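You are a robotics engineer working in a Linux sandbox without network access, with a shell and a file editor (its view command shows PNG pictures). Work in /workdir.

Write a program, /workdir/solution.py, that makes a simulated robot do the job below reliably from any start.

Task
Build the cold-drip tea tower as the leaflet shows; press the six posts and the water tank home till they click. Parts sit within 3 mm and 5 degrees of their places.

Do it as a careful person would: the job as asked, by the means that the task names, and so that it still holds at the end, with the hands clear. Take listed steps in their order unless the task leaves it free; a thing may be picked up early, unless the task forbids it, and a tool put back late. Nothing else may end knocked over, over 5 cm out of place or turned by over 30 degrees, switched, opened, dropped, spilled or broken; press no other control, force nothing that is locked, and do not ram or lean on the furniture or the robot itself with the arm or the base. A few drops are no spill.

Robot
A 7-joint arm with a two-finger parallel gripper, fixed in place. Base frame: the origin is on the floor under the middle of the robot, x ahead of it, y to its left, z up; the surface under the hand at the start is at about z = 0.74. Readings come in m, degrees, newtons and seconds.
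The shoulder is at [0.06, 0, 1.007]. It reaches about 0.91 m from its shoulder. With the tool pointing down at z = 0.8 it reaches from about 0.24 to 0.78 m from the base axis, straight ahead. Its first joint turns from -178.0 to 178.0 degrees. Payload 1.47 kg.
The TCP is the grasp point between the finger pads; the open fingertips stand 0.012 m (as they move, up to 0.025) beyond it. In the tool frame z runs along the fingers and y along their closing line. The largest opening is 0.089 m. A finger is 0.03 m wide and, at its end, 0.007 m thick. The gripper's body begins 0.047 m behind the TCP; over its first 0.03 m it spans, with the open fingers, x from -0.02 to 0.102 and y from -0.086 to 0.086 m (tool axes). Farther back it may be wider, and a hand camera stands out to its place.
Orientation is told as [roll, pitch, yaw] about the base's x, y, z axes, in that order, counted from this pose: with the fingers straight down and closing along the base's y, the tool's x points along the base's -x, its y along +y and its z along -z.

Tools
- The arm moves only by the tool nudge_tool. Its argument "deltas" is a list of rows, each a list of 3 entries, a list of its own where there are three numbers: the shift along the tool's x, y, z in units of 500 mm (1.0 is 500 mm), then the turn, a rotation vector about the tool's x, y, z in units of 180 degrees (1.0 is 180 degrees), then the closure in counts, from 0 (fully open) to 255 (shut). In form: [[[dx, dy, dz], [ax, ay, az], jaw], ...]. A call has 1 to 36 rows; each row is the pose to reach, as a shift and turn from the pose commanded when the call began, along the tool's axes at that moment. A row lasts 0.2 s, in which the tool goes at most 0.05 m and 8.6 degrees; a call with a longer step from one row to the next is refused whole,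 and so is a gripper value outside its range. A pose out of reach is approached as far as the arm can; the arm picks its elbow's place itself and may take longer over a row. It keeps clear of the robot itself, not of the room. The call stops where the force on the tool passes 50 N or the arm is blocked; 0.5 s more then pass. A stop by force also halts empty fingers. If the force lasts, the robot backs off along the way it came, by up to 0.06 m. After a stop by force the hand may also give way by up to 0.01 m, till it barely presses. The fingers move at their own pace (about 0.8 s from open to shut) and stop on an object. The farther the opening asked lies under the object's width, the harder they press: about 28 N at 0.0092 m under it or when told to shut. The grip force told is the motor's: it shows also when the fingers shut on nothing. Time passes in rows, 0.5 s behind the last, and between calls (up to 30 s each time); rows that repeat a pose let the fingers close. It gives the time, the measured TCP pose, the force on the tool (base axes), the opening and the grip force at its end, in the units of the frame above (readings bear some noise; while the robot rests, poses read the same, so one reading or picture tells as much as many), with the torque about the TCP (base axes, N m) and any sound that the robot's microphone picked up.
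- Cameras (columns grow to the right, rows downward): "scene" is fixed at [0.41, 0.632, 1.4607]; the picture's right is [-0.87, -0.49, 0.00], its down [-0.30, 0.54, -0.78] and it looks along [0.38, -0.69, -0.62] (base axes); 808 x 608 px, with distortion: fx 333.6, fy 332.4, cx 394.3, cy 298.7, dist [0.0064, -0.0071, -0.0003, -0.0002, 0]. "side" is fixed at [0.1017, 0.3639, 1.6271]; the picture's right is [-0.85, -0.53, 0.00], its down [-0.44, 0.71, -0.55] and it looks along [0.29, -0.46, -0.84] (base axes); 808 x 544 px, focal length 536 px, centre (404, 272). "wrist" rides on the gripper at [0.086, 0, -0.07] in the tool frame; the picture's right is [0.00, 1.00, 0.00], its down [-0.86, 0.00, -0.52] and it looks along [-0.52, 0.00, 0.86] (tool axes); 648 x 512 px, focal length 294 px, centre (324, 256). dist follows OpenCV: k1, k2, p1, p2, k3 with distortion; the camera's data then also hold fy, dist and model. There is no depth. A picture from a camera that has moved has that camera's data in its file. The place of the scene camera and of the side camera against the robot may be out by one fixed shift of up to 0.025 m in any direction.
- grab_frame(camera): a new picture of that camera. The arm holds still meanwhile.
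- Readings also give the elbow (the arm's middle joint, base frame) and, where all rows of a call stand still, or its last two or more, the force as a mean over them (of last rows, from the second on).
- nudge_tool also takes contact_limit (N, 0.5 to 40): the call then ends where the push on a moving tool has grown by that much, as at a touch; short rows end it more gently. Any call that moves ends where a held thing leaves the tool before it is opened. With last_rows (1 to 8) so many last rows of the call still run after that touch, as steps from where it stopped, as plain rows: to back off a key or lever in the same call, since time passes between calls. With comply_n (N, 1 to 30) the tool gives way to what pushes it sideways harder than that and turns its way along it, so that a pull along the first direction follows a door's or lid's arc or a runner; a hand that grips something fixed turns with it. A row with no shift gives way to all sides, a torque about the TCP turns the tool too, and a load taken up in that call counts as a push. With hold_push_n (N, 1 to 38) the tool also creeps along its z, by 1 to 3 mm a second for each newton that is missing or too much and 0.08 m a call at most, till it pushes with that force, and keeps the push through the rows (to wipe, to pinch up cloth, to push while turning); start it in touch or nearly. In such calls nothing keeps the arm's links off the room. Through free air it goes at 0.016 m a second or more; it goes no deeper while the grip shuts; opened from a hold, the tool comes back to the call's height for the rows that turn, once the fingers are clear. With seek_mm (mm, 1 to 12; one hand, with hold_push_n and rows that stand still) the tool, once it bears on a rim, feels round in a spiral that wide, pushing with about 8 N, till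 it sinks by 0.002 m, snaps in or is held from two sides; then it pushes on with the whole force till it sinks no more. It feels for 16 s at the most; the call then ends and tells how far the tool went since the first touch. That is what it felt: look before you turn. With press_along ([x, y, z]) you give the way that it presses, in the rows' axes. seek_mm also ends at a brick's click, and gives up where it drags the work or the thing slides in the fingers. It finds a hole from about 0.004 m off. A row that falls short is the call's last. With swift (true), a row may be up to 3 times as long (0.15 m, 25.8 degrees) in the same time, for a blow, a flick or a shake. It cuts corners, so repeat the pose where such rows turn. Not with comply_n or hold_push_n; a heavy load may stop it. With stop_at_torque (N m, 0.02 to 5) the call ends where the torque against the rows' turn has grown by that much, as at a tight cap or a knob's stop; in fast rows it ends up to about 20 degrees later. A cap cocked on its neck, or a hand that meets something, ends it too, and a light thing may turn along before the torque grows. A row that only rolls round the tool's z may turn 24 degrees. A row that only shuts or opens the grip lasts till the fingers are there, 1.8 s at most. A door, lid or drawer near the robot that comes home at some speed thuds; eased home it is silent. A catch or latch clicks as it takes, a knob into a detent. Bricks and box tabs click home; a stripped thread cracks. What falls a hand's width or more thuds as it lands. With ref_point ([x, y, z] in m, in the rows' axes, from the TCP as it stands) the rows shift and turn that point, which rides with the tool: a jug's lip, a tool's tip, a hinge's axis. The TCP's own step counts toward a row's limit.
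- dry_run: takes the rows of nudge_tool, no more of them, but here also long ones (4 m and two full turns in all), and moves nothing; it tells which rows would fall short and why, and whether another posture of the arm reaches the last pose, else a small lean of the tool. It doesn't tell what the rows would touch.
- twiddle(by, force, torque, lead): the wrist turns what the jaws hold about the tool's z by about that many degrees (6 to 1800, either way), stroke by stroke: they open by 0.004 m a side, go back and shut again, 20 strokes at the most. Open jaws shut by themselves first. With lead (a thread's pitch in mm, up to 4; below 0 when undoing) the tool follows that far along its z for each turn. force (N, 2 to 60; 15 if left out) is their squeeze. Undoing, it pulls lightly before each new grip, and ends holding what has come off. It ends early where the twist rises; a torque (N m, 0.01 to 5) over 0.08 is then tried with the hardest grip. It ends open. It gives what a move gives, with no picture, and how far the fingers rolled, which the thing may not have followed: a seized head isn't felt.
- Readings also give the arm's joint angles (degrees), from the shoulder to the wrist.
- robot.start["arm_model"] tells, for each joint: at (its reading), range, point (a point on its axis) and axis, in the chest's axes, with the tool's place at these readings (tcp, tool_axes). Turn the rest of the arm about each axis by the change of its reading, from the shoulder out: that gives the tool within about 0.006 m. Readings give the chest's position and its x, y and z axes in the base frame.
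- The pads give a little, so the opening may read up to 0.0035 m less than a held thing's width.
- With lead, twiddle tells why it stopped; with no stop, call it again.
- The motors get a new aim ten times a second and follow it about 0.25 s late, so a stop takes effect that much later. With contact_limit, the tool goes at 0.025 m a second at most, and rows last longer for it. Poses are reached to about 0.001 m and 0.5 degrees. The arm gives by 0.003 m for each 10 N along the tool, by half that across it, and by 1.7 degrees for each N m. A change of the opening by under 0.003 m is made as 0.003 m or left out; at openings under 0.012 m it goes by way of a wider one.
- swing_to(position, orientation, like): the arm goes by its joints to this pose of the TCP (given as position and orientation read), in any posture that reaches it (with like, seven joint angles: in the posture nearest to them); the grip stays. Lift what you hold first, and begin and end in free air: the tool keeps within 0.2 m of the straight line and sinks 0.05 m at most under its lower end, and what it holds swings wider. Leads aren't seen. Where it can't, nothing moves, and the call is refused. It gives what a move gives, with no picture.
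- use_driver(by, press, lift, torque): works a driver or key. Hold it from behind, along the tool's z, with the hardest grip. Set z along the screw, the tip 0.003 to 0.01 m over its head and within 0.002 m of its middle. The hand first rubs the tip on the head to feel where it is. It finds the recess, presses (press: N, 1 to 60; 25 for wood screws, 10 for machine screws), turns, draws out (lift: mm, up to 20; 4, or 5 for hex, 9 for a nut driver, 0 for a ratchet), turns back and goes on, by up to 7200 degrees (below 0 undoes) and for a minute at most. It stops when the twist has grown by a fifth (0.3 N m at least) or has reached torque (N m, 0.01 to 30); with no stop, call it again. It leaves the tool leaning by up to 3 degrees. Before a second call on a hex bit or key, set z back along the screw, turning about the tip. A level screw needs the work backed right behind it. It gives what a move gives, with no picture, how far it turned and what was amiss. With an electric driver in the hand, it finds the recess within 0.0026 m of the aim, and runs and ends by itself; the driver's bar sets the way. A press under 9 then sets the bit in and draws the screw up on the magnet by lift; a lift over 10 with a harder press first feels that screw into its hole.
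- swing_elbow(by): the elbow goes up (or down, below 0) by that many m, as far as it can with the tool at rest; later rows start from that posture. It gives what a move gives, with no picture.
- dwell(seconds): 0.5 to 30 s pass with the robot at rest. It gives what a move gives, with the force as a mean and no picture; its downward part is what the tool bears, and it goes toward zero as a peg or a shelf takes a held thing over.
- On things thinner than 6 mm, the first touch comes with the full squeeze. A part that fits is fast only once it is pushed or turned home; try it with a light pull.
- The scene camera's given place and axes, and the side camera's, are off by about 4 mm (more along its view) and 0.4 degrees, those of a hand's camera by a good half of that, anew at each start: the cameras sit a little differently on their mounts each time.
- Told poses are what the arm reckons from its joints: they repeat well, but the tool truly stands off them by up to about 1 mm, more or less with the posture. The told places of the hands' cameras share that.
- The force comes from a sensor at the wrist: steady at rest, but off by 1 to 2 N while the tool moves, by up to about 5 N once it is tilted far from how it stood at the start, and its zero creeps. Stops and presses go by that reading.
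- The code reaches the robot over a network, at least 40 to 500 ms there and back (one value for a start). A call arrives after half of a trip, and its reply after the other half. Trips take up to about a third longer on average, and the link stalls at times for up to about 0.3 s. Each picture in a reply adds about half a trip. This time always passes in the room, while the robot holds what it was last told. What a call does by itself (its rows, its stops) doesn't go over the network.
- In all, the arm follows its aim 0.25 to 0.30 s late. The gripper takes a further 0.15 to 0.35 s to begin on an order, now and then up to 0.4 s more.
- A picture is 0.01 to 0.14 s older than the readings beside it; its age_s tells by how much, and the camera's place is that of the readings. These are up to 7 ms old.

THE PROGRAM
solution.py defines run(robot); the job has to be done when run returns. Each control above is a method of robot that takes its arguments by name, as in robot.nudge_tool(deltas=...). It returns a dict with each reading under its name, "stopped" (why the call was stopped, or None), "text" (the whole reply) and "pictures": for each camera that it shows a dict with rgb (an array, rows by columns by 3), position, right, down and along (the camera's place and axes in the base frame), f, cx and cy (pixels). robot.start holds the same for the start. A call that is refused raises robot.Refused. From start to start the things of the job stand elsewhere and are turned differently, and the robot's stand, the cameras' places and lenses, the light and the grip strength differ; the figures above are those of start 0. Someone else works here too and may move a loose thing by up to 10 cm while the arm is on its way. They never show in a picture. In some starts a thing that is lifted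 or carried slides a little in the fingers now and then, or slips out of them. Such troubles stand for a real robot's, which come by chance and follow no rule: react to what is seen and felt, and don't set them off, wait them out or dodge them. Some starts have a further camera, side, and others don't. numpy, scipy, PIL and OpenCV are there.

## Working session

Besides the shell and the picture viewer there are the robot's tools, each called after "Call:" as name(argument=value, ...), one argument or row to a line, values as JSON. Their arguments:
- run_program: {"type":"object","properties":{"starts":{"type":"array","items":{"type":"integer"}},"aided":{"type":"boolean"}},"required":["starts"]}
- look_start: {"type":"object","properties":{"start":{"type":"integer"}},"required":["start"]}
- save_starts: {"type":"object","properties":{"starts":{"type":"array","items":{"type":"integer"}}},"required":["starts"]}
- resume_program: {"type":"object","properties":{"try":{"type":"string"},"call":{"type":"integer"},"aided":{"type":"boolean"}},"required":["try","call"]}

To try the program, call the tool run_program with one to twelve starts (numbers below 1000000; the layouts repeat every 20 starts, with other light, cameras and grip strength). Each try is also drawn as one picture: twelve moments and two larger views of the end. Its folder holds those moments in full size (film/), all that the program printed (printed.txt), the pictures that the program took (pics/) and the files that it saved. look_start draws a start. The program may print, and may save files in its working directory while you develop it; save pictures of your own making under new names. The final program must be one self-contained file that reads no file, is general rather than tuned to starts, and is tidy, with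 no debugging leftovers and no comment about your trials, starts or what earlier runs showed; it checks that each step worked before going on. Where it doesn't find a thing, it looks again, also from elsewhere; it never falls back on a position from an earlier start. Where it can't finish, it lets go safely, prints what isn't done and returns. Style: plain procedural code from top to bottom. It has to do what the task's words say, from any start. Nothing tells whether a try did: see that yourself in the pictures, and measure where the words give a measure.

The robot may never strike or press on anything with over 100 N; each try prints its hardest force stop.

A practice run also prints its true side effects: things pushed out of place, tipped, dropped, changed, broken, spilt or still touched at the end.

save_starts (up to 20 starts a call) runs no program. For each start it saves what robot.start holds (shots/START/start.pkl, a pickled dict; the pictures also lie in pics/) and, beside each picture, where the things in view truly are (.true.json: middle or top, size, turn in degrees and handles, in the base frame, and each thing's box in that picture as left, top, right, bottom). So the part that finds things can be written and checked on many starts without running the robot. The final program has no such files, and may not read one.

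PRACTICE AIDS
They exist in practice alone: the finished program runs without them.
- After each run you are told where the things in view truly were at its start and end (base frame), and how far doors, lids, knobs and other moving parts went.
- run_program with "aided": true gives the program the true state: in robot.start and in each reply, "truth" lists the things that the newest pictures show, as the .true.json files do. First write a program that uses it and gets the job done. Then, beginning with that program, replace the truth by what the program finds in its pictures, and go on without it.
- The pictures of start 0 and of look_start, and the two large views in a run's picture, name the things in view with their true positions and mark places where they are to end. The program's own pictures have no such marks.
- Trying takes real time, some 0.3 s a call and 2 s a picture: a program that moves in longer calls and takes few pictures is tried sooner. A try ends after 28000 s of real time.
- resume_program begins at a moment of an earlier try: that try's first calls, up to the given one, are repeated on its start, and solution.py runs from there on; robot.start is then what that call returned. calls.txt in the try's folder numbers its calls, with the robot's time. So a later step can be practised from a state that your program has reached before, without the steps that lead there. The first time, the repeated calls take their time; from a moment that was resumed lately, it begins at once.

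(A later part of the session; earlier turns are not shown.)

```bash
cd /workdir; ls runs/019_start84; awk '$1+0>1400' runs/019_start84/log.txt | cut -c1-220 | grep -v -E "^\S+ +(move|travel|settle)" | head -220
```

```text
calls.txt
film
film.png
log.pkl
log.txt
pics
printed.txt
solution.py
state1003.pkl
state1030.pkl
state105.pkl
state1160.pkl
state1206.pkl
state1232.pkl
state131.pkl
state1385.pkl
state1664.pkl
state176.pkl
state1813.pkl
state1967.pkl
state202.pkl
state2228.pkl
state2375.pkl
state245.pkl
state2510.pkl
state269.pkl
state2785.pkl
state2956.pkl
state3110.pkl
state315.pkl
state3386.pkl
state341.pkl
state3533.pkl
state437.pkl
state478.pkl
state530.pkl
state558.pkl
state574.pkl
state624.pkl
state671.pkl
state762.pkl
state815.pkl
state860.pkl
state905.pkl
state954.pkl
1401   push 2 {} moved [-0.3  0.   0. ] F [-0.8, -1.1, 2.9] 
1404  tower v132 True fits 0.72 0.80 change [-0.2 -0.1] 0.07 ERR [-1.5  0.9 -0.1] tilt 0/0
1404  seat True True fits 0.66 0.66 [ 0.5  0.3 -0.5  0.3 -0.2  0. ] ERR [-1.4  0.9  0.4] tilt 0/0
1404 == small shelf (call 954)
1405 plan small shelf cost 1.3 tilt 0 open 50 [ -4.  27.   0. 116.  -0.  37.  21.] 
1410 inspect small shelf 0.71->0.70 moved 0.5 tilt 0 [541. -18. 748.] [133, 134] ERR [ 7.4 19.5  0.5] tilt 0/0
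1411 plan small shelf cost 1.3 tilt 0 open 50 [ -4.  27.   0. 116.  -0.  37.  21.] 
1416   approach [20  6  0] False off [-0.9 -0.5  0.3] 0.4 F [-0.7, -0.4, -1.0]
1422  took: v135 fit 0.92/0.92 shift [-0.2  0.2  0.1] w 28.0
1428   swung [ 8. 15. 12. 81. -3. 84. 12.] [16. 15.  1. 81. -0. 84. 10.]
1431   swung [30. 21. 11. 73. -4. 86.  0.] [38. 21. -0. 73.  0. 86. -2.]
1434  grip v136 fits [9.  9.2 8.5 7.7 6.4] change [ 1.  -0.3  1. ] [-0.   0.1  0. ] ERR [ 4.3 19.7  0.1] tilt 0/0
1434  tower v136 True fits 0.75 0.74 change [0.1 0.1] -0.04 ERR [-1.4  1.  -0.1] tilt 0/0
1435   approach [20.2] False off [ 0.1 -0.3 20.3] 0.1 F [-0.7, -0.4, -1.3]
1441  grip v137 fits [9.1 9.1 7.9 6.  4.4] change [ 0.1 -0.  -0.1] [ 0.  -0.1  0. ] ERR [ 5.3 19.3 -0.6] tilt 0/0
1441  tower v137 True fits 0.74 0.69 change [ 0.1 -0.4] -0.12 ERR [-1.3  0.7 -0.1] tilt 0/0
1454    #999 nudge_tool stop: stopped in row 4: the force on the tool changed by as much as was asked; the commanded pose now lies on the ro | heard None F [-0.8, -0.6, 0.0] w 0.028
1454   approach [14.2 11.2  5.6 -2.  -7. ] True off [ 0.4  0.3 -1.2] 0.1 F [-0.8, -0.6, 0.0]
1458  tower v138 True fits 0.76 0.79 change [0.2 0. ] -0.12 ERR [-1.1  0.7 -0.1] tilt 0/0
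1458  seat True True fits 0.86 0.86 [ 0.3  0.6 -0.6 -0.1  0.1  0. ] ERR [ 5.7 18.9 -0.4] tilt 0/0
1458 == nozzle (call 1003)
1466 inspect nozzle 0.64->0.71 moved 0.6 tilt 90 [735. 150. 755.] [139, 140] ERR [-0.6  0.5 -0.3] tilt 90/90
1475 plan nozzle cost 13.2 tilt 90 open 40 [ 19.  50.  -2.  81. -29.  37. -16.] 
1482   approach [20  6  0] False off [-0.7 -0.3  0.2] 0.4 F [-0.9, -0.4, -1.0]
1486  took: v141 fit 0.76/0.74 shift [ 0.1 -0.1 -0. ] w 29.2
1492 DROP nozzle [ 711.5  140.6 1108.2]
1493    #1028 nudge_tool stop: None | heard thud F [-0.9, -0.4, -1.0] w 0.0356
1495 PRINT Trying again: the nozzle slipped out of the fingers.
1495 == nozzle (call 1030)
1499    TRUTH moved drip nozzle [737. 141. 753.] [916. 136. 761.]
1503 inspect nozzle 0.71->0.18 moved 155.5 tilt 27 [862. 166. 784.] [142, 143] ERR [-49.5  29.3  15.7] tilt 27/180
1574  find_tower [  0.1   0.2  -0.4  -0.    0.  120.2]
1599 inspect tank 0.54->0.57 moved 0.6 tilt 90 [566.  82. 768.] [164, 165] ERR [-0.8  0.2  0.4] tilt 90/90
1602 stock table 739.9 [-1.2  0.2 -1.3  0.  -0.2  0.2] foot 0.61 large 0.72 small 0.70 thick 0.55 thick 0.63 thick 0.42 thin  0.65 thin  0.62 thin  0.64 infus 0.67 dish 0.87 amber 0.62 caraf 0.56 lid 0.73 nozzl 0.73 tank
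1615 inspect nozzle 0.73->0.72 moved 0.6 tilt 180 [917. 143. 755.] [166, 167] ERR [-1.5  1.2  0.3] tilt 180/180
1625 plan nozzle cost 28.3 tilt 120 open 52 [  3.  83.  11.  35.  66.  25. -91.] ('REST', array([616.7, -51.9, 773.7]), np.float64(119.99999993384051))
1635   approach [20  6  0] False off [-0.2 -0.5 -0.2] 0.5 F [-0.8, -0.7, -0.7]
1640  took: v168 fit 0.77/0.78 shift [ 0.   0.2 -0. ] w 30.0
1644   swung [ 18.  49. -22.  63.  40.  63. -21.] [  5.  47.   1.  65.  22.  58. -14.]
1648   swung [ 23.  33. -26.  81.  -7.  84.  45.] [  7.  31.  -4.  80. -17.  87.  52.]
1651  grip v169 fits [7.6 7.7 6.8 6.  4.8] change [ 0.1 -0.3  0.4] [ 0.5 -0.1 -0.2] ERR [-0.4  1.7  0.2] tilt 120/120
1653   approach [22] False off [-0.  -0.  21.9] 0.4 F [-0.4, -0.7, -1.8]
1660    #1158 nudge_tool stop: stopped in row 5: the force on the tool changed by as much as was asked; the commanded pose now lies on the ro | heard None F [-0.5, -0.6, -0.5] w 0.03
1660   approach [  8   2  -4 -10] True off [0.3 0.4 0. ] 0.3 F [-0.5, -0.6, -0.5]
1662 == nozzle (call 1160)
1664    TRUTH moved drip nozzle [598. -43. 813.] [615. -83. 750.]
1668 inspect nozzle 0.72->0.78 moved 42.1 tilt 63 [608. -80. 756.] [170, 171] ERR [ 0.2 -0.1  1.1] tilt 63/62
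1673 plan nozzle cost 5.4 tilt 0 open 52 [-34.  50.   1. 128. -57. -61.   2.] 
1681   approach [20  6  0] False off [-0.2 -0.1  0.2] 0.2 F [-0.9, -0.5, -0.8]
1684  took: v172 fit 0.71/0.77 shift [0.7 0.5 0. ] w 30.0
1686   swung [-40.  29.   5. 133. -69. -52.  19.] [-14.  22.   3. 118. -46.  -8.  -3.]
1688   swung [-13.  22.   3. 118. -46.  -8.  -2.] [ 12.  16.   2. 103. -23.  37. -25.]
1692   swung [ 22.  11.  18.  88.  -4.  81. -45.] [ 38.  11.  -0.  89.  -0.  81. -47.]
1693  grip v173 fits [7.8 7.7 5.3 4.8 4.2] change [ 0.8 -0.2  0.5] [-0.   0.3 -2.2] ERR [-0.4  1.4 -0.4] tilt 0/1
1694  tower v173 True fits 0.73 0.89 change [-0.1  0.5] -0.30 ERR [-1.3  1.4 -0.1] tilt 0/0
1696   approach [28.2] False off [ 0.5  0.  27.9] 0.4 F [-0.6, -0.7, -1.8]
1702  grip v174 fits [7.9 7.6 4.6 4.4 5.1] change [ 0.1 -0.   0.1] [-0.   0.1  1.4] ERR [-0.6  1.2 -0.2] tilt 0/1
1702  tower v174 True fits 0.73 0.86 change [0.2 0. ] 0.03 ERR [-1.1  1.4 -0.1] tilt 0/0
1712    #1202 nudge_tool stop: stopped in row 4: the force on the tool changed by as much as was asked; the commanded pose now lies on the ro | heard None F [-0.3, -0.3, -0.2] w 0.03
1712   approach [22.2 19.2  9.6 -2.  -7. ] True off [-0.1 -0.6 -0.4] 0.1 F [-0.3, -0.3, -0.2]
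1716  tower v175 True fits 0.75 0.85 change [-0.3  0.1] 0.10 ERR [-1.4  1.5 -0.1] tilt 0/0
1716  seat True True fits 0.67 0.68 [-0.1 -0.3 -0.5  0.  -0.4 -0.2] ERR [-0.1  2.2  0.1] tilt 0/0
1716 == tank (call 1206)
1724 inspect tank 0.57->0.54 moved 0.4 tilt 90 [566.  82. 769.] [176, 177] ERR [-0.9  0.3  0.8] tilt 90/90
1725 plan tank cost 5.9 tilt 75 open 80 [ 12.  20.  -3. 132. -45.  13. 118.] 
1736   approach [20  6  0] False off [-0.1  0.4  1. ] 0.2 F [-0.8, -1.1, 1.4]
1741    #1226 nudge_tool stop: stopped in row 1: the force on the tool passed its limit at 50 N (the readings are from after the stop); the c | heard None F [-1.2, -1.4, 0.6] w 0.0568
1744  took: v178 fit 0.64/0.57 shift [ 0.4 -0.4 -0.1] w 56.8
1748 DROP tank [ 588.6   79.  1064.1]
1750    #1230 nudge_tool stop: None | heard crash, thud, thud F [-0.6, -0.7, -0.7] w 0.0632
1752 PRINT Trying again: the tank slipped out of the fingers.
1752 == tank (call 1232)
1755    TRUTH moved water tank [568.  80. 768.] [ -6764.  -3837. -60010.]
1758 inspect tank 0.54->0.03 moved 2.6 tilt 92 [587.  80. 768.] [179, 180] ERR [ 7351.8  3915.  60778.2] tilt 92/117
1824  find_tower [  -0.4    0.5    0.1    0.     0.  -119.8]
1856 inspect tank 0.23->0.23 moved 66.9 tilt 88 [535. 592. 766.] [201, 202] ERR [ 7300.6  4429.3 60776.3] tilt 88/117
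1868 inspect tank 0.22->0.24 moved 79.4 tilt 71 [657. 485. 770.] [203, 204] ERR [ 7422.5  4322.1 60779.5] tilt 71/117
1887 inspect tank 0.19->0.27 moved 27.5 tilt 128 [-26. 698. 782.] [205, 206] ERR [ 6737.2  4536.  60793.3] tilt 128/117
1905 inspect tank 0.19->0.20 moved 19.7 tilt 91 [570. 517. 770.] [207, 208] ERR [ 7334.6  4352.3 60780.1] tilt 91/117
1909 stock table 739.9 [-1.2  0.2 -1.3  0.  -0.2  0.2] foot 0.61 large 0.72 small 0.70 thick 0.55 thick 0.63 thick 0.42 thin  0.65 thin  0.62 thin  0.64 infus 0.67 dish 0.87 amber 0.62 caraf 0.56 nozzl 0.78 lid 0.72 tank
1928 inspect tank 0.27->0.22 moved 1.7 tilt 124 [-25. 698. 784.] [209, 210] ERR [ 6737.8  4536.2 60794.7] tilt 124/117
1930 plan tank cost 8.1 tilt 75 open 80 [ 79.  63.   4.  65.  60.  68. -92.] 
1939   approach [20  6  0] False off [-0.1 -0.1  0.3] 0.2 F [-0.5, -1.2, -0.4]
1944 PRINT Trying again: the fingers did not close on the tank.
1944 == tank (call 1385)
1953 inspect tank 0.22->0.18 moved 61.4 tilt 89 [-31. 640. 766.] [212, 213] ERR [ 6731.4  4476.5 60776.2] tilt 89/117
2026  find_tower [  -0.1    0.    -0.     0.    -0.  -120. ]
2059 inspect tank 0.22->0.27 moved 54.1 tilt 97 [540. 600. 780.] [234, 235] ERR [ 7306.   4437.7 60790.5] tilt 97/117
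2071 inspect tank 0.21->0.24 moved 78.3 tilt 72 [657. 483. 771.] [236, 237] ERR [ 7422.4  4320.5 60780.7] tilt 72/117
2090 inspect tank 0.20->0.21 moved 22.7 tilt 120 [-33. 682. 781.] [238, 239] ERR [ 6729.4  4519.7 60792. ] tilt 120/117
2106 inspect tank 0.20->0.20 moved 19.0 tilt 93 [569. 516. 770.] [240, 241] ERR [ 7333.8  4351.7 60779.8] tilt 93/117
2110 stock table 739.9 [-1.2  0.2 -1.3  0.  -0.2  0.2] foot 0.61 large 0.72 small 0.70 thick 0.55 thick 0.63 thick 0.42 thin  0.65 thin  0.62 thin  0.64 infus 0.67 dish 0.87 amber 0.62 caraf 0.56 nozzl 0.78 lid 0.72 tank
2130 inspect tank 0.27->0.26 moved 53.5 tilt 87 [574. 559. 773.] [242, 243] ERR [ 7339.3  4397.7 60783. ] tilt 87/117
2132 plan tank cost 49.0 tilt 30 open 63 [ 60.  63.  -1.  90.  39. -44. -68.] 
2146   approach [20  6  0] False off [ 0.2  0.8 -0.6] 0.4 F [-2.7, -1.7, 1.4]
2153 PRINT Trying again: the fingers did not close on the tank.
2223  find_tower [-0.2 -0.  -0.1  0.  -0.  -0. ]
2247    #1620 swing_to stop: the arm was blocked; the commanded pose is now the measured one | heard None F [-1.6, -1.4, -0.5] w 0.0148
2259 inspect tank 0.26->0.22 moved 5.4 tilt 79 [664. 488. 769.] [265, 266] ERR [ 7429.6  4323.7 60779.1] tilt 79/117
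2276 inspect tank 0.23->0.25 moved 45.9 tilt 91 [590. 571. 771.] [267, 268] ERR [ 7354.8  4409.8 60780.9] tilt 91/117
2287 inspect tank 0.23->0.25 moved 47.4 tilt 121 [587. 580. 792.] [269, 270] ERR [ 7351.8  4418.8 60802.5] tilt 121/117
2299 inspect tank 0.22->0.24 moved 45.5 tilt 89 [586. 576. 777.] [271, 272] ERR [ 7350.6  4414.7 60786.7] tilt 89/117
2301 stock table 739.9 [-1.2  0.2 -1.3  0.  -0.2  0.2] foot 0.61 large 0.72 small 0.70 thick 0.55 thick 0.63 thick 0.42 thin  0.65 thin  0.62 thin  0.64 infus 0.67 dish 0.87 amber 0.62 caraf 0.56 nozzl 0.78 lid 0.73 tank
2301 == tank (call 1664)
2317 inspect tank 0.25->0.24 moved 8.4 tilt 90 [585. 573. 777.] [273, 274] ERR [ 7349.4  4411.6 60787.2] tilt 90/117
2388  find_tower [ 0.1  0.1  0.2  0.   0.  -0. ]
2422 inspect tank 0.23->0.25 moved 47.1 tilt 90 [587. 573. 777.] [295, 296] ERR [ 7352.1  4412.  60787.2] tilt 90/117
2435 inspect tank 0.23->0.24 moved 45.2 tilt 121 [587. 581. 792.] [297, 298] ERR [ 7352.   4419.1 60802.7] tilt 121/117
2446 inspect tank 0.22->0.27 moved 41.0 tilt 87 [586. 576. 776.] [299, 300] ERR [ 7350.9  4414.6 60785.7] tilt 87/117
2458 inspect tank 0.20->0.24 moved 41.8 tilt 90 [589. 575. 770.] [301, 302] ERR [ 7353.1  4413.5 60780.2] tilt 90/117
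2462 stock table 739.9 [-1.2  0.2 -1.3  0.  -0.2  0.2] foot 0.61 large 0.72 small 0.70 thick 0.55 thick 0.63 thick 0.42 thin  0.65 thin  0.62 thin  0.64 infus 0.67 dish 0.87 amber 0.62 caraf 0.56 nozzl 0.78 lid 0.72 tank
2481 inspect tank 0.27->0.25 moved 1.4 tilt 85 [585. 576. 775.] [303, 304] ERR [ 7349.5  4414.4 60785.2] tilt 85/117
2483 plan tank cost 9.6 tilt 75 open 80 [ 54.  59.  -3.  64. -34.  42.   3.] 
2492    #1811 nudge_tool stop: stopped in row 4: the force on the tool changed by as much as was asked; the commanded pose now lies on the ro | heard None F [-1.7, -1.6, -0.2] w 0.08
2492   approach [20  6  0] True off [-9.   0.1 15.3] 0.1 F [-1.7, -1.6, -0.2]
2494 PRINT Trying again: the hand met something on its way to the tank.
2494 == tank (call 1813)
2508 inspect tank 0.25->0.24 moved 1.9 tilt 84 [587. 576. 775.] [306, 307] ERR [ 7351.5  4415.1 60784.6] tilt 84/117
2576  find_tower [  0.   -0.   -0.1  -0.    0.  120. ]
2596    #1906 swing_to stop: the arm was blocked; the commanded pose is now the measured one | heard None F [-1.9, -1.5, 0.0] w 0.014
2607 inspect tank 0.26->0.24 moved 16.4 tilt 52 [671. 502. 781.] [328, 329] ERR [ 7433.7  4338.  60789.3] tilt 52/117
2622 inspect tank 0.24->0.25 moved 48.0 tilt 89 [587. 574. 773.] [330, 331] ERR [ 7352.1  4412.4 60782.6] tilt 89/117
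2634 inspect tank 0.23->0.25 moved 46.8 tilt 89 [587. 574. 772.] [332, 333] ERR [ 7351.4  4412.6 60782.2] tilt 89/117
2646 inspect tank 0.23->0.26 moved 39.5 tilt 89 [586. 574. 773.] [334, 335] ERR [ 7350.3  4413.2 60783.4] tilt 89/117
2649 stock table 739.9 [-1.2  0.2 -1.3  0.  -0.2  0.2] foot 0.61 large 0.72 small 0.70 thick 0.55 thick 0.63 thick 0.42 thin  0.65 thin  0.62 thin  0.64 infus 0.67 dish 0.87 amber 0.62 caraf 0.56 nozzl 0.78 lid 0.72 tank
2663 inspect tank 0.26->0.26 moved 2.2 tilt 91 [586. 575. 776.] [336, 337] ERR [ 7350.9  4413.8 60785.5] tilt 91/117
2665 plan tank cost 34.6 tilt 60 open 80 [ 63.  58. -19.  78.  38.  15. -49.] 
2681    #1965 nudge_tool stop: stopped in row 6: the force on the tool changed by as much as was asked; the commanded pose now lies on the ro | heard None F [-1.8, -1.5, -0.6] w 0.0808
2681   approach [20  6  0] True off [-12.1  -8.4  21. ] 0.6 F [-1.8, -1.5, -0.6]
2686 PRINT Trying again: the hand met something on its way to the tank.
2686 == tank (call 1967)
2698 inspect tank 0.26->0.26 moved 19.0 tilt 106 [593. 587. 788.] [339, 340] ERR [ 7357.2  4426.1 60798.9] tilt 106/117
2763  find_tower [-1.1 -0.1 -0.1  0.  -0.   1. ]
2790 inspect tank 0.24->0.26 moved 26.2 tilt 46 [542. 609. 770.] [361, 362] ERR [ 7304.9  4444.7 60778.6] tilt 46/117
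2807 inspect tank 0.23->0.24 moved 4.9 tilt 91 [675. 492. 770.] [363, 364] ERR [ 7440.4  4327.6 60780.3] tilt 91/117
2819 inspect tank 0.22->0.24 moved 61.5 tilt 90 [563. 615. 770.] [365, 366] ERR [ 7328.7  4451.6 60780.5] tilt 90/117
2835 inspect tank 0.20->0.25 moved 22.5 tilt 122 [589. 588. 785.] [367, 368] ERR [ 7352.9  4426.1 60796.3] tilt 122/117
2838 stock table 739.9 [-1.2  0.2 -1.3  0.  -0.2  0.2] foot 0.61 large 0.72 small 0.70 thick 0.55 thick 0.63 thick 0.42 thin  0.65 thin  0.62 thin  0.64 infus 0.67 dish 0.87 amber 0.62 caraf 0.56 nozzl 0.78 lid 0.73 tank
2857 inspect tank 0.26->0.23 moved 61.6 tilt 89 [596. 580. 769.] [369, 370] ERR [ 7361.   4418.8 60779.1] tilt 89/117
2859 plan tank cost 403.3 tilt 60 open 80 [ 39.  63.   3.  59.  35.  44. -49.] 
2859 PRINT Trying again: there is no way to take the tank.
2931  find_tower [  0.1  -0.    0.3   0.    0.  120. ]
2954 inspect tank 0.24->0.26 moved 43.0 tilt 90 [594. 582. 773.] [391, 392] ERR [ 7358.4  4420.4 60782.8] tilt 90/117
2967 inspect tank 0.23->0.25 moved 42.3 tilt 90 [593. 583. 776.] [393, 394] ERR [ 7358.1  4422.1 60786.4] tilt 90/117
2978 inspect tank 0.23->0.25 moved 46.9 tilt 91 [596. 582. 772.] [395, 396] ERR [ 7360.5  4420.4 60782. ] tilt 91/117
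2989 inspect tank 0.21->0.25 moved 49.7 tilt 90 [596. 582. 772.] [397, 398] ERR [ 7360.6  4420.8 60781.7] tilt 90/117
2991 stock table 739.9 [-1.2  0.2 -1.3  0.  -0.2  0.2] foot 0.61 large 0.72 small 0.70 thick 0.55 thick 0.63 thick 0.42 thin  0.65 thin  0.62 thin  0.64 infus 0.67 dish 0.87 amber 0.62 caraf 0.56 nozzl 0.78 lid 0.73 tank
2991 == tank (call 2228)
3005 inspect tank 0.26->0.24 moved 1.6 tilt 87 [593. 582. 774.] [399, 400] ERR [ 7358.2  4421.1 60784.2] tilt 87/117
3069  find_tower [ 0.1  0.1 -0.2  0.  -0.  -0. ]
3101 inspect tank 0.25->0.26 moved 41.9 tilt 91 [595. 585. 776.] [421, 422] ERR [ 7359.9  4423.6 60785.8] tilt 91/117
3115 inspect tank 0.23->0.25 moved 48.7 tilt 91 [594. 583. 775.] [423, 424] ERR [ 7358.9  4422.  60785.2] tilt 91/117
3128 inspect tank 0.22->0.25 moved 46.9 tilt 90 [594. 582. 774.] [425, 426] ERR [ 7359.   4421.2 60783.9] tilt 90/117
3140 inspect tank 0.22->0.24 moved 41.2 tilt 87 [593. 578. 770.] [427, 428] ERR [ 7357.8  4417.3 60779.6] tilt 87/117
3142 stock table 739.9 [-1.2  0.2 -1.3  0.  -0.2  0.2] foot 0.61 large 0.72 small 0.70 thick 0.55 thick 0.63 thick 0.42 thin  0.65 thin  0.62 thin  0.64 infus 0.67 dish 0.87 amber 0.62 caraf 0.56 nozzl 0.78 lid 0.73 tank
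3158 inspect tank 0.26->0.25 moved 2.2 tilt 89 [593. 584. 776.] [429, 430] ERR [ 7358.2  4422.3 60786.5] tilt 89/117
3160 plan tank cost 59.3 tilt 75 open 80 [ 54.  65.  -3.  56. -34.  42.   4.] 
3170    #2373 nudge_tool stop: stopped in row 5: the force on the tool changed by as much as was asked; the commanded pose now lies on the ro | heard None F [-2.0, -1.7, 0.0] w 0.0804
3170   approach [20  6  0] True off [-14.6  -0.3  23.2] 0.4 F [-2.0, -1.7, 0.0]
3172 PRINT Trying again: the hand met something on its way to the tank.
3172 == tank (call 2375)
3188 inspect tank 0.25->0.26 moved 9.6 tilt 93 [600. 587. 770.] [432, 433] ERR [ 7364.7  4425.7 60780.3] tilt 93/117
3252  find_tower [  -0.1   -0.2    0.1   -0.     0.  -119.9]
3284 inspect tank 0.27->0.24 moved 54.4 tilt 87 [708. 445. 779.] [454, 455] ERR [ 7470.5  4283.2 60788.5] tilt 87/117
3302 inspect tank 0.27->0.22 moved 62.9 tilt 86 [711. 446. 766.] [456, 457] ERR [ 7473.7  4285.  60776.3] tilt 86/117
3316 inspect tank 0.26->0.23 moved 64.8 tilt 85 [710. 446. 772.] [458, 459] ERR [ 7472.5  4284.1 60781.6] tilt 85/117
3332 inspect tank 0.24->0.25 moved 22.0 tilt 45 [549. 619. 770.] [460, 461] ERR [ 7312.1  4455.3 60778.3] tilt 45/117
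3334 stock table 739.9 [-1.2  0.2 -1.3  0.  -0.2  0.2] foot 0.61 large 0.72 small 0.70 thick 0.55 thick 0.63 thick 0.42 thin  0.65 thin  0.62 thin  0.64 infus 0.67 dish 0.87 amber 0.62 caraf 0.56 nozzl 0.78 lid 0.72 tank
3350 inspect tank 0.25->0.26 moved 60.1 tilt 90 [599. 586. 774.] [462, 463] ERR [ 7363.9  4424.4 60784.3] tilt 90/117
3352 plan tank cost 130.8 tilt 45 open 68 [ 58.  60.  -4.  84.  44. -18. -67.] 
3352 PRINT Trying again: there is no way to take the tank.
3352 == tank (call 2510)
3367 inspect tank 0.26->0.27 moved 2.7 tilt 90 [600. 586. 772.] [464, 465] ERR [ 7365.   4424.6 60781.9] tilt 90/117
3436  find_tower [-0.2 -0.  -0.1  0.  -0.  -0.1]
3464 inspect tank 0.24->0.23 moved 12.7 tilt 47 [597. 564. 769.] [486, 487] ERR [ 7362.3  4399.9 60777.5] tilt 47/117
3477 inspect tank 0.23->0.27 moved 13.3 tilt 95 [707. 445. 777.] [488, 489] ERR [ 7469.5  4282.9 60786.7] tilt 95/117
3487 inspect tank 0.23->0.24 moved 42.5 tilt 87 [596. 584. 771.] [490, 491] ERR [ 7360.3  4422.5 60781.3] tilt 87/117
3499 inspect tank 0.22->0.24 moved 40.2 tilt 91 [597. 589. 777.] [492, 493] ERR [ 7361.5  4427.7 60786.9] tilt 91/117
3501 stock table 739.9 [-1.2  0.2 -1.3  0.  -0.2  0.2] foot 0.61 large 0.72 small 0.70 thick 0.55 thick 0.63 thick 0.42 thin  0.65 thin  0.62 thin  0.64 infus 0.67 dish 0.87 amber 0.62 caraf 0.56 nozzl 0.78 lid 0.73 tank
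3517 inspect tank 0.27->0.24 moved 5.1 tilt 93 [705. 442. 772.] [494, 495] ERR [ 7467.6  4280.8 60782.5] tilt 93/117
3519 plan tank cost 13.1 tilt 75 open 80 [  26.   66.    3.   54.   36.   43. -137.] 
3530    #2658 nudge_tool stop: stopped in row 5: the force on the tool changed by as much as was asked; the commanded pose now lies on the ro | heard None F [-2.7, -1.9, -0.3] w 0.0804
3530   approach [20  6  0] True off [ -3.2 -14.2  21.6] 0.6 F [-2.7, -1.9, -0.3]
3532 PRINT Trying again: the hand met something on its way to the tank.
3593  find_tower [ 0.1 -0.1  0.1 -0.   0.   0. ]
3612    REFUSED swing_to it found no way there; nothing moved [ 41. -15.   3.  86.   1.  84. -83.] [ 52.   5.  -0.  78.  39.  37. -83.] [ 420.  550. 1380.]
3621 inspect tank 0.26->0.22 moved 2.6 tilt 91 [669. 492. 781.] [517, 518] ERR [ 7434.5  4327.9 60791.3] tilt 91/117
3635 inspect tank 0.24->0.23 moved 61.7 tilt 86 [721. 455. 770.] [519, 520] ERR [ 7483.8  4293.6 60779.6] tilt 86/117
3647 inspect tank 0.23->0.25 moved 4.3 tilt 92 [569. 623. 768.] [521, 522] ERR [ 7335.3  4460.  60778.2] tilt 92/117
3660 inspect tank 0.22->0.26 moved 42.8 tilt 42 [579. 624. 781.] [523, 524] ERR [ 7344.2  4461.1 60789.2] tilt 42/117
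3663 stock table 739.9 [-1.2  0.2 -1.3  0.  -0.2  0.2] foot 0.61 large 0.72 small 0.70 thick 0.55 thick 0.63 thick 0.42 thin  0.65 thin  0.62 thin  0.64 infus 0.67 dish 0.87 amber 0.62 caraf 0.56 nozzl 0.78 lid 0.72 tank
3663 == tank (call 2785)
3678 inspect tank 0.26->0.26 moved 42.8 tilt 88 [600. 587. 774.] [525, 526] ERR [ 7364.8  4426.2 60783.8] tilt 88/117
3748  find_tower [-0.2  0.1 -0.1  0.  -0.  -0. ]
3773    REFUSED swing_to it found no way there; nothing moved [ 45. -15.   1.  85.   0.  85. -85.] [ 53.   6.  -0.  77.  39.  36. -85.] [ 420.  560. 1380.]
3781 inspect tank 0.26->0.23 moved 69.5 tilt 78 [722. 457. 771.] [547, 548] ERR [ 7485.   4295.3 60780.3] tilt 78/117
3800 inspect tank 0.24->0.23 moved 61.6 tilt 86 [721. 456. 771.] [549, 550] ERR [ 7484.1  4294.3 60780.6] tilt 86/117
3815 inspect tank 0.23->0.22 moved 30.7 tilt 91 [687. 484. 770.] [551, 552] ERR [ 7452.   4319.9 60779.9] tilt 91/117
3831 inspect tank 0.22->0.24 moved 8.0 tilt 95 [569. 623. 769.] [553, 554] ERR [ 7334.5  4459.1 60778.8] tilt 95/117
3834 stock table 739.9 [-1.2  0.2 -1.3  0.  -0.2  0.2] foot 0.61 large 0.72 small 0.70 thick 0.55 thick 0.63 thick 0.42 thin  0.65 thin  0.62 thin  0.64 infus 0.67 dish 0.87 amber 0.62 caraf 0.56 nozzl 0.78 lid 0.73 tank
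3847 inspect tank 0.24->0.25 moved 24.6 tilt 46 [546. 613. 768.] [555, 556] ERR [ 7309.6  4448.6 60776.7] tilt 46/117
3850 plan tank cost 10.4 tilt 90 open 80 [  63.   65.   -6.   61.  -68.   40. -106.] 
3865   approach [20  6  0] False off [ 0.3 -0.6 -0.1] 0.4 F [-1.3, -1.5, -0.4]
3871 PRINT Trying again: the fingers did not close on the tank.
3871 == tank (call 2956)
3886 inspect tank 0.25->0.25 moved 63.5 tilt 87 [602. 583. 768.] [558, 559] ERR [ 7366.6  4422.2 60777.4] tilt 87/117
3967  find_tower [ 0.2  0.   0.2 -0.  -0.  -0. ]
4002 inspect tank 0.24->0.22 moved 5.0 tilt 95 [666. 490. 795.] [580, 581] ERR [ 7430.9  4325.  60804.9] tilt 95/117
4021 inspect tank 0.24->0.26 moved 41.5 tilt 100 [599. 588. 774.] [582, 583] ERR [ 7363.5  4426.9 60784.4] tilt 100/117
4037 inspect tank 0.22->0.25 moved 47.3 tilt 90 [601. 586. 772.] [584, 585] ERR [ 7366.   4424.8 60782.5] tilt 90/117
4058 inspect tank 0.22->0.22 moved 14.9 tilt 87 [674. 496. 770.] [586, 587] ERR [ 7439.   4331.1 60779.7] tilt 87/117
4062 stock table 739.9 [-1.2  0.2 -1.3  0.  -0.2  0.2] foot 0.61 large 0.72 small 0.70 thick 0.55 thick 0.63 thick 0.42 thin  0.65 thin  0.62 thin  0.64 infus 0.67 dish 0.87 amber 0.62 caraf 0.56 nozzl 0.78 lid 0.73 tank
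4086 inspect tank 0.26->0.25 moved 3.8 tilt 99 [600. 586. 777.] [588, 589] ERR [ 7363.9  4425.2 60787.7] tilt 99/117
4089 plan tank cost 39.7 tilt 75 open 68 [ 47.  66.  -6.  51.  26.  45. 133.] 
4103    #3108 nudge_tool stop: stopped in row 4: the force on the tool changed by as much as was asked; the commanded pose now lies on the ro | heard None F [-2.0, -1.9, 0.3] w 0.068
4103   approach [20  6  0] True off [ -3.5 -16.7  40.2] 0.5 F [-2.0, -1.9, 0.3]
4105 PRINT Trying again: the hand met something on its way to the tank.
4105 == tank (call 3110)
4122 inspect tank 0.25->0.26 moved 52.0 tilt 96 [579. 634. 773.] [591, 592] ERR [ 7344.7  4471.2 60783.2] tilt 96/117
4196  find_tower [   0.     0.1   -0.2   -0.     0.  -120. ]
```

```bash
cd /workdir; for d in runs/01[3-8]_start*; do echo "## $d"; grep -n -B1 -A3 -E "slipped|leaves|left the" $d/log.txt | cut -c1-200 | grep -E "stop:|TRUTH|inspect|slipped" ; done 2>/dev/null | head -150
```

```text
## runs/013_start40
## runs/013_start41
## runs/013_start42
## runs/013_start43
## runs/013_start44
## runs/013_start45
## runs/013_start47
242:2366    #751 nudge_tool stop: stopped in row 3: the held thing left the tool; the commanded pose is now the measured one | heard None F [1.9, -0.8, 18.3] w 0.0
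243:2366 PRINT Trying again: the tank slipped out of the fingers.
245-2368    #752 swing_to stop: the force on the tool passed its limit at 64 N (the readings are from after the stop); the commanded pose is n | heard None F [1.7, -0.6, 3.3] w 0.0
246-2380 inspect tank 0.51->0.25 moved 118.2 tilt 56 [ 319. -399.  775.] [115, 116]
271:2662    #909 nudge_tool stop: stopped in row 4: the held thing left the tool; the commanded pose is now the measured one | heard None F [0.2, 0.6, 0.6] w 0.0
272:2662 PRINT Trying again: the lid slipped out of the fingers.
274-2668 inspect lid 0.72->0.69 moved 14.8 tilt 0 [270. -89. 749.] [148, 149]
## runs/013_start48
## runs/013_start49
## runs/013_start66
## runs/014_start49
## runs/015_start63
## runs/015_start65
## runs/015_start70
17: 406    #152 swing_to stop: the held thing left the tool; the commanded pose is now the measured one | heard None F [0.1, 0.2, 0.1] w 0.0393
18: 409 PRINT Trying again: the carafe slipped out of the fingers.
20- 412    TRUTH moved small carafe [174. 380. 779.] [294. 413. 766.]
21- 418 inspect carafe 0.40->0.42 moved 126.4 tilt 90 [298. 406. 764.] [44, 45] ERR [ 4.2 -0.5 -2.4] tilt 90/90
## runs/015_start72
49: 490    #233 swing_to stop: the held thing left the tool; the commanded pose is now the measured one | heard thud F [-0.1, 0.0, -0.1] w 0.0073
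50: 491 PRINT Trying again: the thick post slipped out of the fingers.
53- 506 inspect thick post 0.56->0.48 moved 101.7 tilt 107 [343. 260. 763.] [52, 53] ERR [ 0.3  1.8 -0.6] tilt 107/106
145:1045    #619 swing_to stop: the held thing left the tool; the commanded pose is now the measured one | heard thud F [-0.5, 0.7, 0.8] w 0.0399
146:1047 PRINT Trying again: the dish slipped out of the fingers.
148-1050    TRUTH moved drip dish [ 312. -441.  748.] [ 343. -401.  748.]
149-1053 inspect dish 0.75->0.75 moved 50.8 tilt 0 [ 343. -400.  747.] [120, 121] ERR [-0.4  0.8 -0.5] tilt 0/0
## runs/015_start74
## runs/015_start77
## runs/016_start60
## runs/016_start61
## runs/017_start77
## runs/018_start80
34: 430    #196 swing_to stop: the held thing left the tool; the commanded pose is now the measured one | heard thud F [-0.2, -0.4, 0.0] w 0.0082
35: 433 PRINT Trying again: the thick post slipped out of the fingers.
269:1773    #1135 swing_to stop: the held thing left the tool; the commanded pose is now the measured one | heard thud F [1.7, -8.5, -1.5] w 0.0
270:1774 PRINT Trying again: the thin post slipped out of the fingers.
273-1787 inspect thin post 0.62->0.65 moved 75.6 tilt 90 [351.   0. 747.] [235, 236] ERR [ 0.4 -0.9 -1.3] tilt 90/90
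310:1942    #1259 swing_to stop: the held thing left the tool; the commanded pose is now the measured one | heard thud F [-1.2, -1.7, 7.1] w 0.0163
311:1944 PRINT Trying again: the nozzle slipped out of the fingers.
313-1947    TRUTH moved drip nozzle [ 233. -514.  761.] [ 359. -639.  753.]
314-1951 inspect nozzle 0.71->0.39 moved 124.9 tilt 96 [ 323. -629.  779.] [250, 251] ERR [-29.8  13.5  20.9] tilt 96/90
## runs/018_start82
## runs/018_start90
## runs/018_start91
30: 430    #177 swing_to stop: the held thing left the tool; the commanded pose is now the measured one | heard None F [-0.4, -8.2, -0.6] w 0.0075
31: 432 PRINT Trying again: the thick post slipped out of the fingers.
33- 440 inspect thick post 0.60->0.62 moved 60.2 tilt 90 [515. 141. 751.] [44, 45] ERR [ 0.4  0.9 -0.2] tilt 90/90
189:1023    #634 swing_to stop: the held thing left the tool; the commanded pose is now the measured one | heard thud F [2.6, -3.4, -1.5] w 0.0
190:1025 PRINT Trying again: the thin post slipped out of the fingers.
192-1032 inspect thin post 0.63->0.70 moved 74.6 tilt 90 [449. 140. 748.] [104, 105] ERR [ 1.1  0.9 -0.3] tilt 90/90
## runs/018_start93
133: 801    #507 swing_to stop: the held thing left the tool; the commanded pose is now the measured one | heard thud F [-0.1, -0.2, 0.4] w 0.0401
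134: 803 PRINT Trying again: the dish slipped out of the fingers.
136- 805    TRUTH moved drip dish [679. 134. 748.] [667. 207. 748.]
137- 805    TRUTH moved water tank [616. 230. 769.] [615. 244. 769.]
171: 929    #617 swing_to stop: the held thing left the tool; the commanded pose is now the measured one | heard thud F [3.5, -2.7, 0.5] w 0.0
172: 931 PRINT Trying again: the thin post slipped out of the fingers.
174- 938 inspect thin post 0.59->0.63 moved 21.1 tilt 0 [326. 496. 793.] [102, 103] ERR [-0.2 -0.3  0.4] tilt 0/0
## runs/018_start95
```

```bash
cd /workdir; cut -c1-210 runs/019_start86/log.txt | head -90
```

```text
 157 inspect thick post 0.55->0.59 moved 0.9 tilt 0 [118. 557. 805.] [21, 22] ERR [-0.5  0.8 -0. ] tilt 0/0
 176 inspect thick post 0.52->0.59 moved 0.6 tilt 0 [163. 530. 805.] [23, 24] ERR [-0.2  0.8  0. ] tilt 0/0
 211 inspect thin post 0.55->0.55 moved 0.6 tilt 0 [134. 482. 799.] [25, 26] ERR [-0.3  0.8  0.1] tilt 0/0
 230 inspect thin post 0.54->0.56 moved 0.5 tilt 0 [ 89. 509. 799.] [27, 28] ERR [0.1 0.1 0.1] tilt 0/0
 266 inspect amber glass 0.56->0.68 moved 0.7 tilt 0 [423. 219. 779.] [29, 30] ERR [-0.4 -0.1 -1.3] tilt 0/0
 286 inspect carafe 0.44->0.44 moved 0.4 tilt 0 [234. 328. 772.] [31, 32] ERR [ 0.3  0.3 -0.7] tilt 0/0
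 288 stock table 739.1 [ 0.8 -1.1 -2.6 -0.1 -0.1 -0. ] foot 0.74 large 0.67 small 0.72 lid 0.73 thick 0.56 thick 0.59 thick 0.59 thin  0.58 thin  0.55 thin  0.56 infus 0.72 nozzl 0.72 tank 0.60 dish 0.79 amber 
 288 == carafe (call 105)
 296 inspect carafe 0.44->0.53 moved 0.5 tilt 0 [234. 329. 772.] [33, 34] ERR [ 0.2  0.7 -0.3] tilt 0/0
 299 plan carafe cost 0.9 tilt 0 open 75 [ 62.   2.   0. 149.   0.  29.  17.] 
 307   approach [20  6  0] False off [ 0.3  0.1 -0.1] 0.2 F [-0.4, 0.3, 0.1]
 313  took: v35 fit 0.68/0.65 shift [-0.  -0.3 -0.1] w 51.5
 322  grip v36 fits [6.8 6.8 5.  4.5 4.7] change [-0.2 -0.1  0.1] [0.1 0.  0. ] ERR [ 0.3  0.5 -0.4] tilt 0/1
 323  tower v36 True fits 0.82 0.82 change [ 0.1 -0. ] -0.03 ERR [ 0.1  1.1 -0.9] tilt 0/0
 326   approach [14] False off [ 0.3  0.7 13.6] 0.5 F [-0.5, 0.1, -0.4]
 333  grip v37 fits [7.4 7.4 6.  6.  5.2] change [-0.1 -0.   0.1] [ 0.1  0.  -0. ] ERR [-0.   0.6  0. ] tilt 0/1
 333  tower v37 True fits 0.81 0.81 change [-0.   0.1] -0.02 ERR [ 0.1  1.2 -0.9] tilt 0/0
 343    #146 nudge_tool stop: stopped in row 3: the force on the tool changed by as much as was asked; the commanded pose now lies on the ro | heard None F [-0.1, -0.4, 0.6] w 0.0515
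 343   approach [ 8.   5.   2.5 -2.  -7. ] True off [0.2 0.  0.2] 0.4 F [-0.1, -0.4, 0.6]
 348    TRUTH moved small carafe [417. 423. 806.] [417. 423. 794.]
 348  tower v38 True fits 0.77 0.77 change [ 0.  -0.3] -0.00 ERR [ 0.2  1.  -0.9] tilt 0/0
 348  seat True True fits 0.56 0.57 [-0.3 -0.  -0.3  0.2 -0.1 -0. ] ERR [ 0.2  0.4 -1.2] tilt 0/0
 348 == thick post (call 150)
 351 plan thick post cost 2.0 tilt 15 open 43 [ 68.  17.   1. 117.  21.  46.  84.] 
 359 inspect thick post 0.56->0.57 moved 0.7 tilt 0 [207. 502. 805.] [39, 40] ERR [-0.   0.4 -0.1] tilt 0/0
 362 plan thick post cost 2.0 tilt 15 open 43 [ 68.  17.   1. 117.  21.  46.  84.] 
 372   approach [20  6  0] False off [-0.3 -0.3 -0.7] 0.4 F [0.0, 0.1, 0.0]
 377  took: v41 fit 0.87/0.82 shift [-0.4  0.3 -0. ] w 20.9
 380 DROP thick post [374.8 498.7 896.7]
 383 PRINT Trying again: the thick post slipped out of the fingers.
 383 == thick post (call 177)
 392 inspect thick post 0.57->0.52 moved 198.1 tilt 89 [243. 513. 749.] [42, 43] ERR [-1.6  0.5 -0.5] tilt 89/90
 394 plan thick post cost 10.3 tilt 90 open 43 [ 71.  31.   0. 110.   1.  39. -58.] 
 401    #192 nudge_tool stop: stopped in row 5: the force on the tool changed by as much as was asked; the commanded pose now lies on the ro | heard None F [-0.3, 0.1, 0.8] w 0.0436
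 401   approach [20  6  0] True off [-0.2  0.3 12.1] 0.2 F [-0.3, 0.1, 0.8]
 405 PRINT Trying again: the hand met something on its way to the thick post.
 405 == thick post (call 194)
 414 plan thick post cost 14.3 tilt 60 open 43 [ 78.  41.  -1.  93. -23.  68. -38.] ('REST', array([260.1, 368.1, 739.1]), np.float64(0.0036237034220402906))
 425 inspect thick post 0.52->0.60 moved 0.5 tilt 90 [244. 513. 749.] [45, 46] ERR [-0.9  0.7 -0.9] tilt 90/90
 436 plan thick post cost 14.7 tilt 60 open 43 [ 78.  41.  -1.  92. -24.  68. -38.] ('REST', array([260.1, 368.1, 739.1]), np.float64(0.0036237034220402906))
 447   approach [20  6  0] False off [-1.   0.4 -0.9] 0.1 F [-0.1, 0.4, 0.0]
 452  took: v47 fit 0.65/0.72 shift [ 0.5 -0.2  0.2] w 20.9
 456   swung [ 69.  16. -10. 105. -41.  42. -21.] [ 60.  16.   0. 105. -44.  44. -19.]
 457   swung [ 59.  16.   1. 104. -45.  44. -19.] [ 41.   5.  -0. 130. -66.  -4.   9.]
 458    REFUSED swing_to it found no way there; nothing moved [ 44.   5.  -2. 130. -62.  -4.   5.] [ 23.  -6.  -1. 155. -88. -53.  36.] [260. 350. 980.]
 459   swung [ 44.   5.  -2. 130. -62.  -4.   5.] [ 34.  -0.  -1. 143. -75. -29.  21.]
 459   swung [ 38.  -0.  -6. 142. -76. -29.  21.] [ 23.  -6.  -1. 155. -88. -53.  36.]
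 459   swung [ 44.   5.  -2. 130. -62.  -4.   5.] [ 23.  -6.  -1. 155. -88. -53.  36.]
 463  grip v48 fits [6.8 6.1 6.2 4.1 4.7] change [-0.2 -0.  -0.6] [0.  0.1 0. ] ERR [-0.1  1.2  1.1] tilt 0/0
 464   approach [22] False off [ 0.2  0.2 21.3] 0.4 F [0.4, -0.2, -0.5]
 473    #234 nudge_tool stop: stopped in row 5: the force on the tool changed by as much as was asked; the commanded pose now lies on the ro | heard None F [0.7, -0.4, 0.4] w 0.0209
 473   approach [15. 12.  6. -2. -7.] True off [0.3 0.1 1.5] 0.2 F [0.7, -0.4, 0.4]
 474 == thick post (call 236)
 483 inspect thick post 0.60->0.64 moved 1.2 tilt 0 [260. 367. 799.] [49, 50] ERR [0.2 0.1 0.1] tilt 0/0
 489 plan thick post cost 2.1 tilt 15 open 43 [ 61.  12.   0. 122.   0.  61.   1.] 
 494   approach [20  6  0] False off [-0.2  0.9  0.8] 0.2 F [0.4, 0.2, 0.4]
 498  took: v51 fit 0.79/0.81 shift [-0.2  0.  -0.1] w 20.9
 503   carried, off [ 3.  0. -6. -0.  4.  1. -2.]
 506   swung [49. 42. -8. 68. 17. 80. 46.] [44. 42.  0. 68. 12. 80. 48.]
 508  grip v52 fits [8.1 8.1 5.7 5.  6.3] change [ 0.1  0.1 -0.1] [-0.1  0.   0. ] ERR [-0.5  0.5  0.5] tilt 0/0
 508  tower v52 True fits 0.75 0.84 change [-0.4 -0.1] 0.05 ERR [-0.3  0.9 -0.9] tilt 0/0
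 510   approach [17.2] False off [ 0.1 -0.3 17.4] 0.1 F [0.3, 0.4, 0.1]
 515  grip v53 fits [8.1 8.1 7.6 5.7 6.6] change [ 0.1  0.  -0. ] [-0.  0.  0.] ERR [-0.8  0.6  0.4] tilt 0/0
 515  tower v53 True fits 0.73 0.83 change [0.1 0.1] 0.04 ERR [-0.2  1.  -0.9] tilt 0/0
 525    #280 nudge_tool stop: stopped in row 5: the force on the tool changed by as much as was asked; the commanded pose now lies on the ro | heard None F [0.7, -0.6, 0.8] w 0.0209
 525   approach [11.2  8.2  4.1 -2.  -7. ] True off [-0.6  0.2  1.6] 0.1 F [0.7, -0.6, 0.8]
 526    #281 nudge_tool stop: None | heard snap F [-2.8, -6.7, 19.4] w 0.0209
 526   push 19.5 {} moved [ 1.8  0.  -1.7] F [-2.8, -6.7, 19.4] 
 528   push 2 {} moved [-0.4 -0.6  0. ] F [2.0, -1.7, 0.3] 
 531  tower v54 True fits 0.73 0.79 change [-0.2 -0.4] 0.09 ERR [-0.4  0.7 -0.9] tilt 0/0
 532  seat True True fits 0.82 0.82 [ 0.  -0.1 -0.3  0.   0.1 -0. ] ERR [-0.7  0.3 -0.4] tilt 0/0
 532 == thick post (call 286)
 536 plan thick post cost 1.8 tilt 15 open 43 [ 89.  30.  -0.  96. -15.  63. -53.] 
 545 inspect thick post 0.59->0.51 moved 0.1 tilt 0 [119. 557. 805.] [55, 56] ERR [-0.4  0.8 -0. ] tilt 0/0
 549 plan thick post cost 1.8 tilt 15 open 43 [ 89.  30.  -0.  96. -15.  63. -53.] 
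 557   approach [20  6  0] False off [ 0.5 -0.1  0.7] 0.0 F [0.2, 0.2, 0.1]
 561  took: v57 fit 0.71/0.78 shift [-0.   0.1 -0.1] w 20.9
 563 DROP thick post [119.4 560.2 953.7]
 565    #308 nudge_tool stop: None | heard thud F [0.3, 0.3, 0.0] w 0.0256
 566 PRINT Trying again: the thick post slipped out of the fingers.
 566 == thick post (call 310)
 570 plan thick post cost 2.4 tilt 15 open 43 [ 89.  30.  -0.  96. -15.  63. -53.] 
 580 inspect thick post 0.51->0.36 moved 59.1 tilt 72 [114. 514. 765.] [58, 59] ERR [ 1.6 17.6 -2.1] tilt 72/90
 638  find_tower [ 0.8  0.1  0.3 -0.   0.  -0.2]
 669 inspect thick post 0.54->0.53 moved 0.4 tilt 0 [162. 529. 806.] [80, 81] ERR [-0.2  0.1  0.1] tilt 0/0
 691 inspect thick post 0.30->0.29 moved 18.3 tilt 13 [578. 603. 799.] [82, 83] ERR [106.4 139.  -10.6] tilt 13/0
 707 inspect thick post 0.30->0.40 moved 8.4 tilt 86 [110. 496. 766.] [84, 85] ERR [-1.9 -0.1 -2. ] tilt 86/90
 717 inspect thick post 0.28->0.30 moved 22.9 tilt 90 [177. 532. 757.] [86, 87] ERR [ 17.5   2.2 -51.3] tilt 90/0
 729 inspect thick post 0.27->0.32 moved 45.4 tilt 43 [ 781. -192.  783.] [88, 89] ERR [ 308.9 -657.2  -27.4] tilt 43/0
 753 inspect thin post 0.50->0.52 moved 0.6 tilt 0 [ 89. 509. 800.] [90, 91] ERR [0.4 0.3 0.2] tilt 0/0
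```

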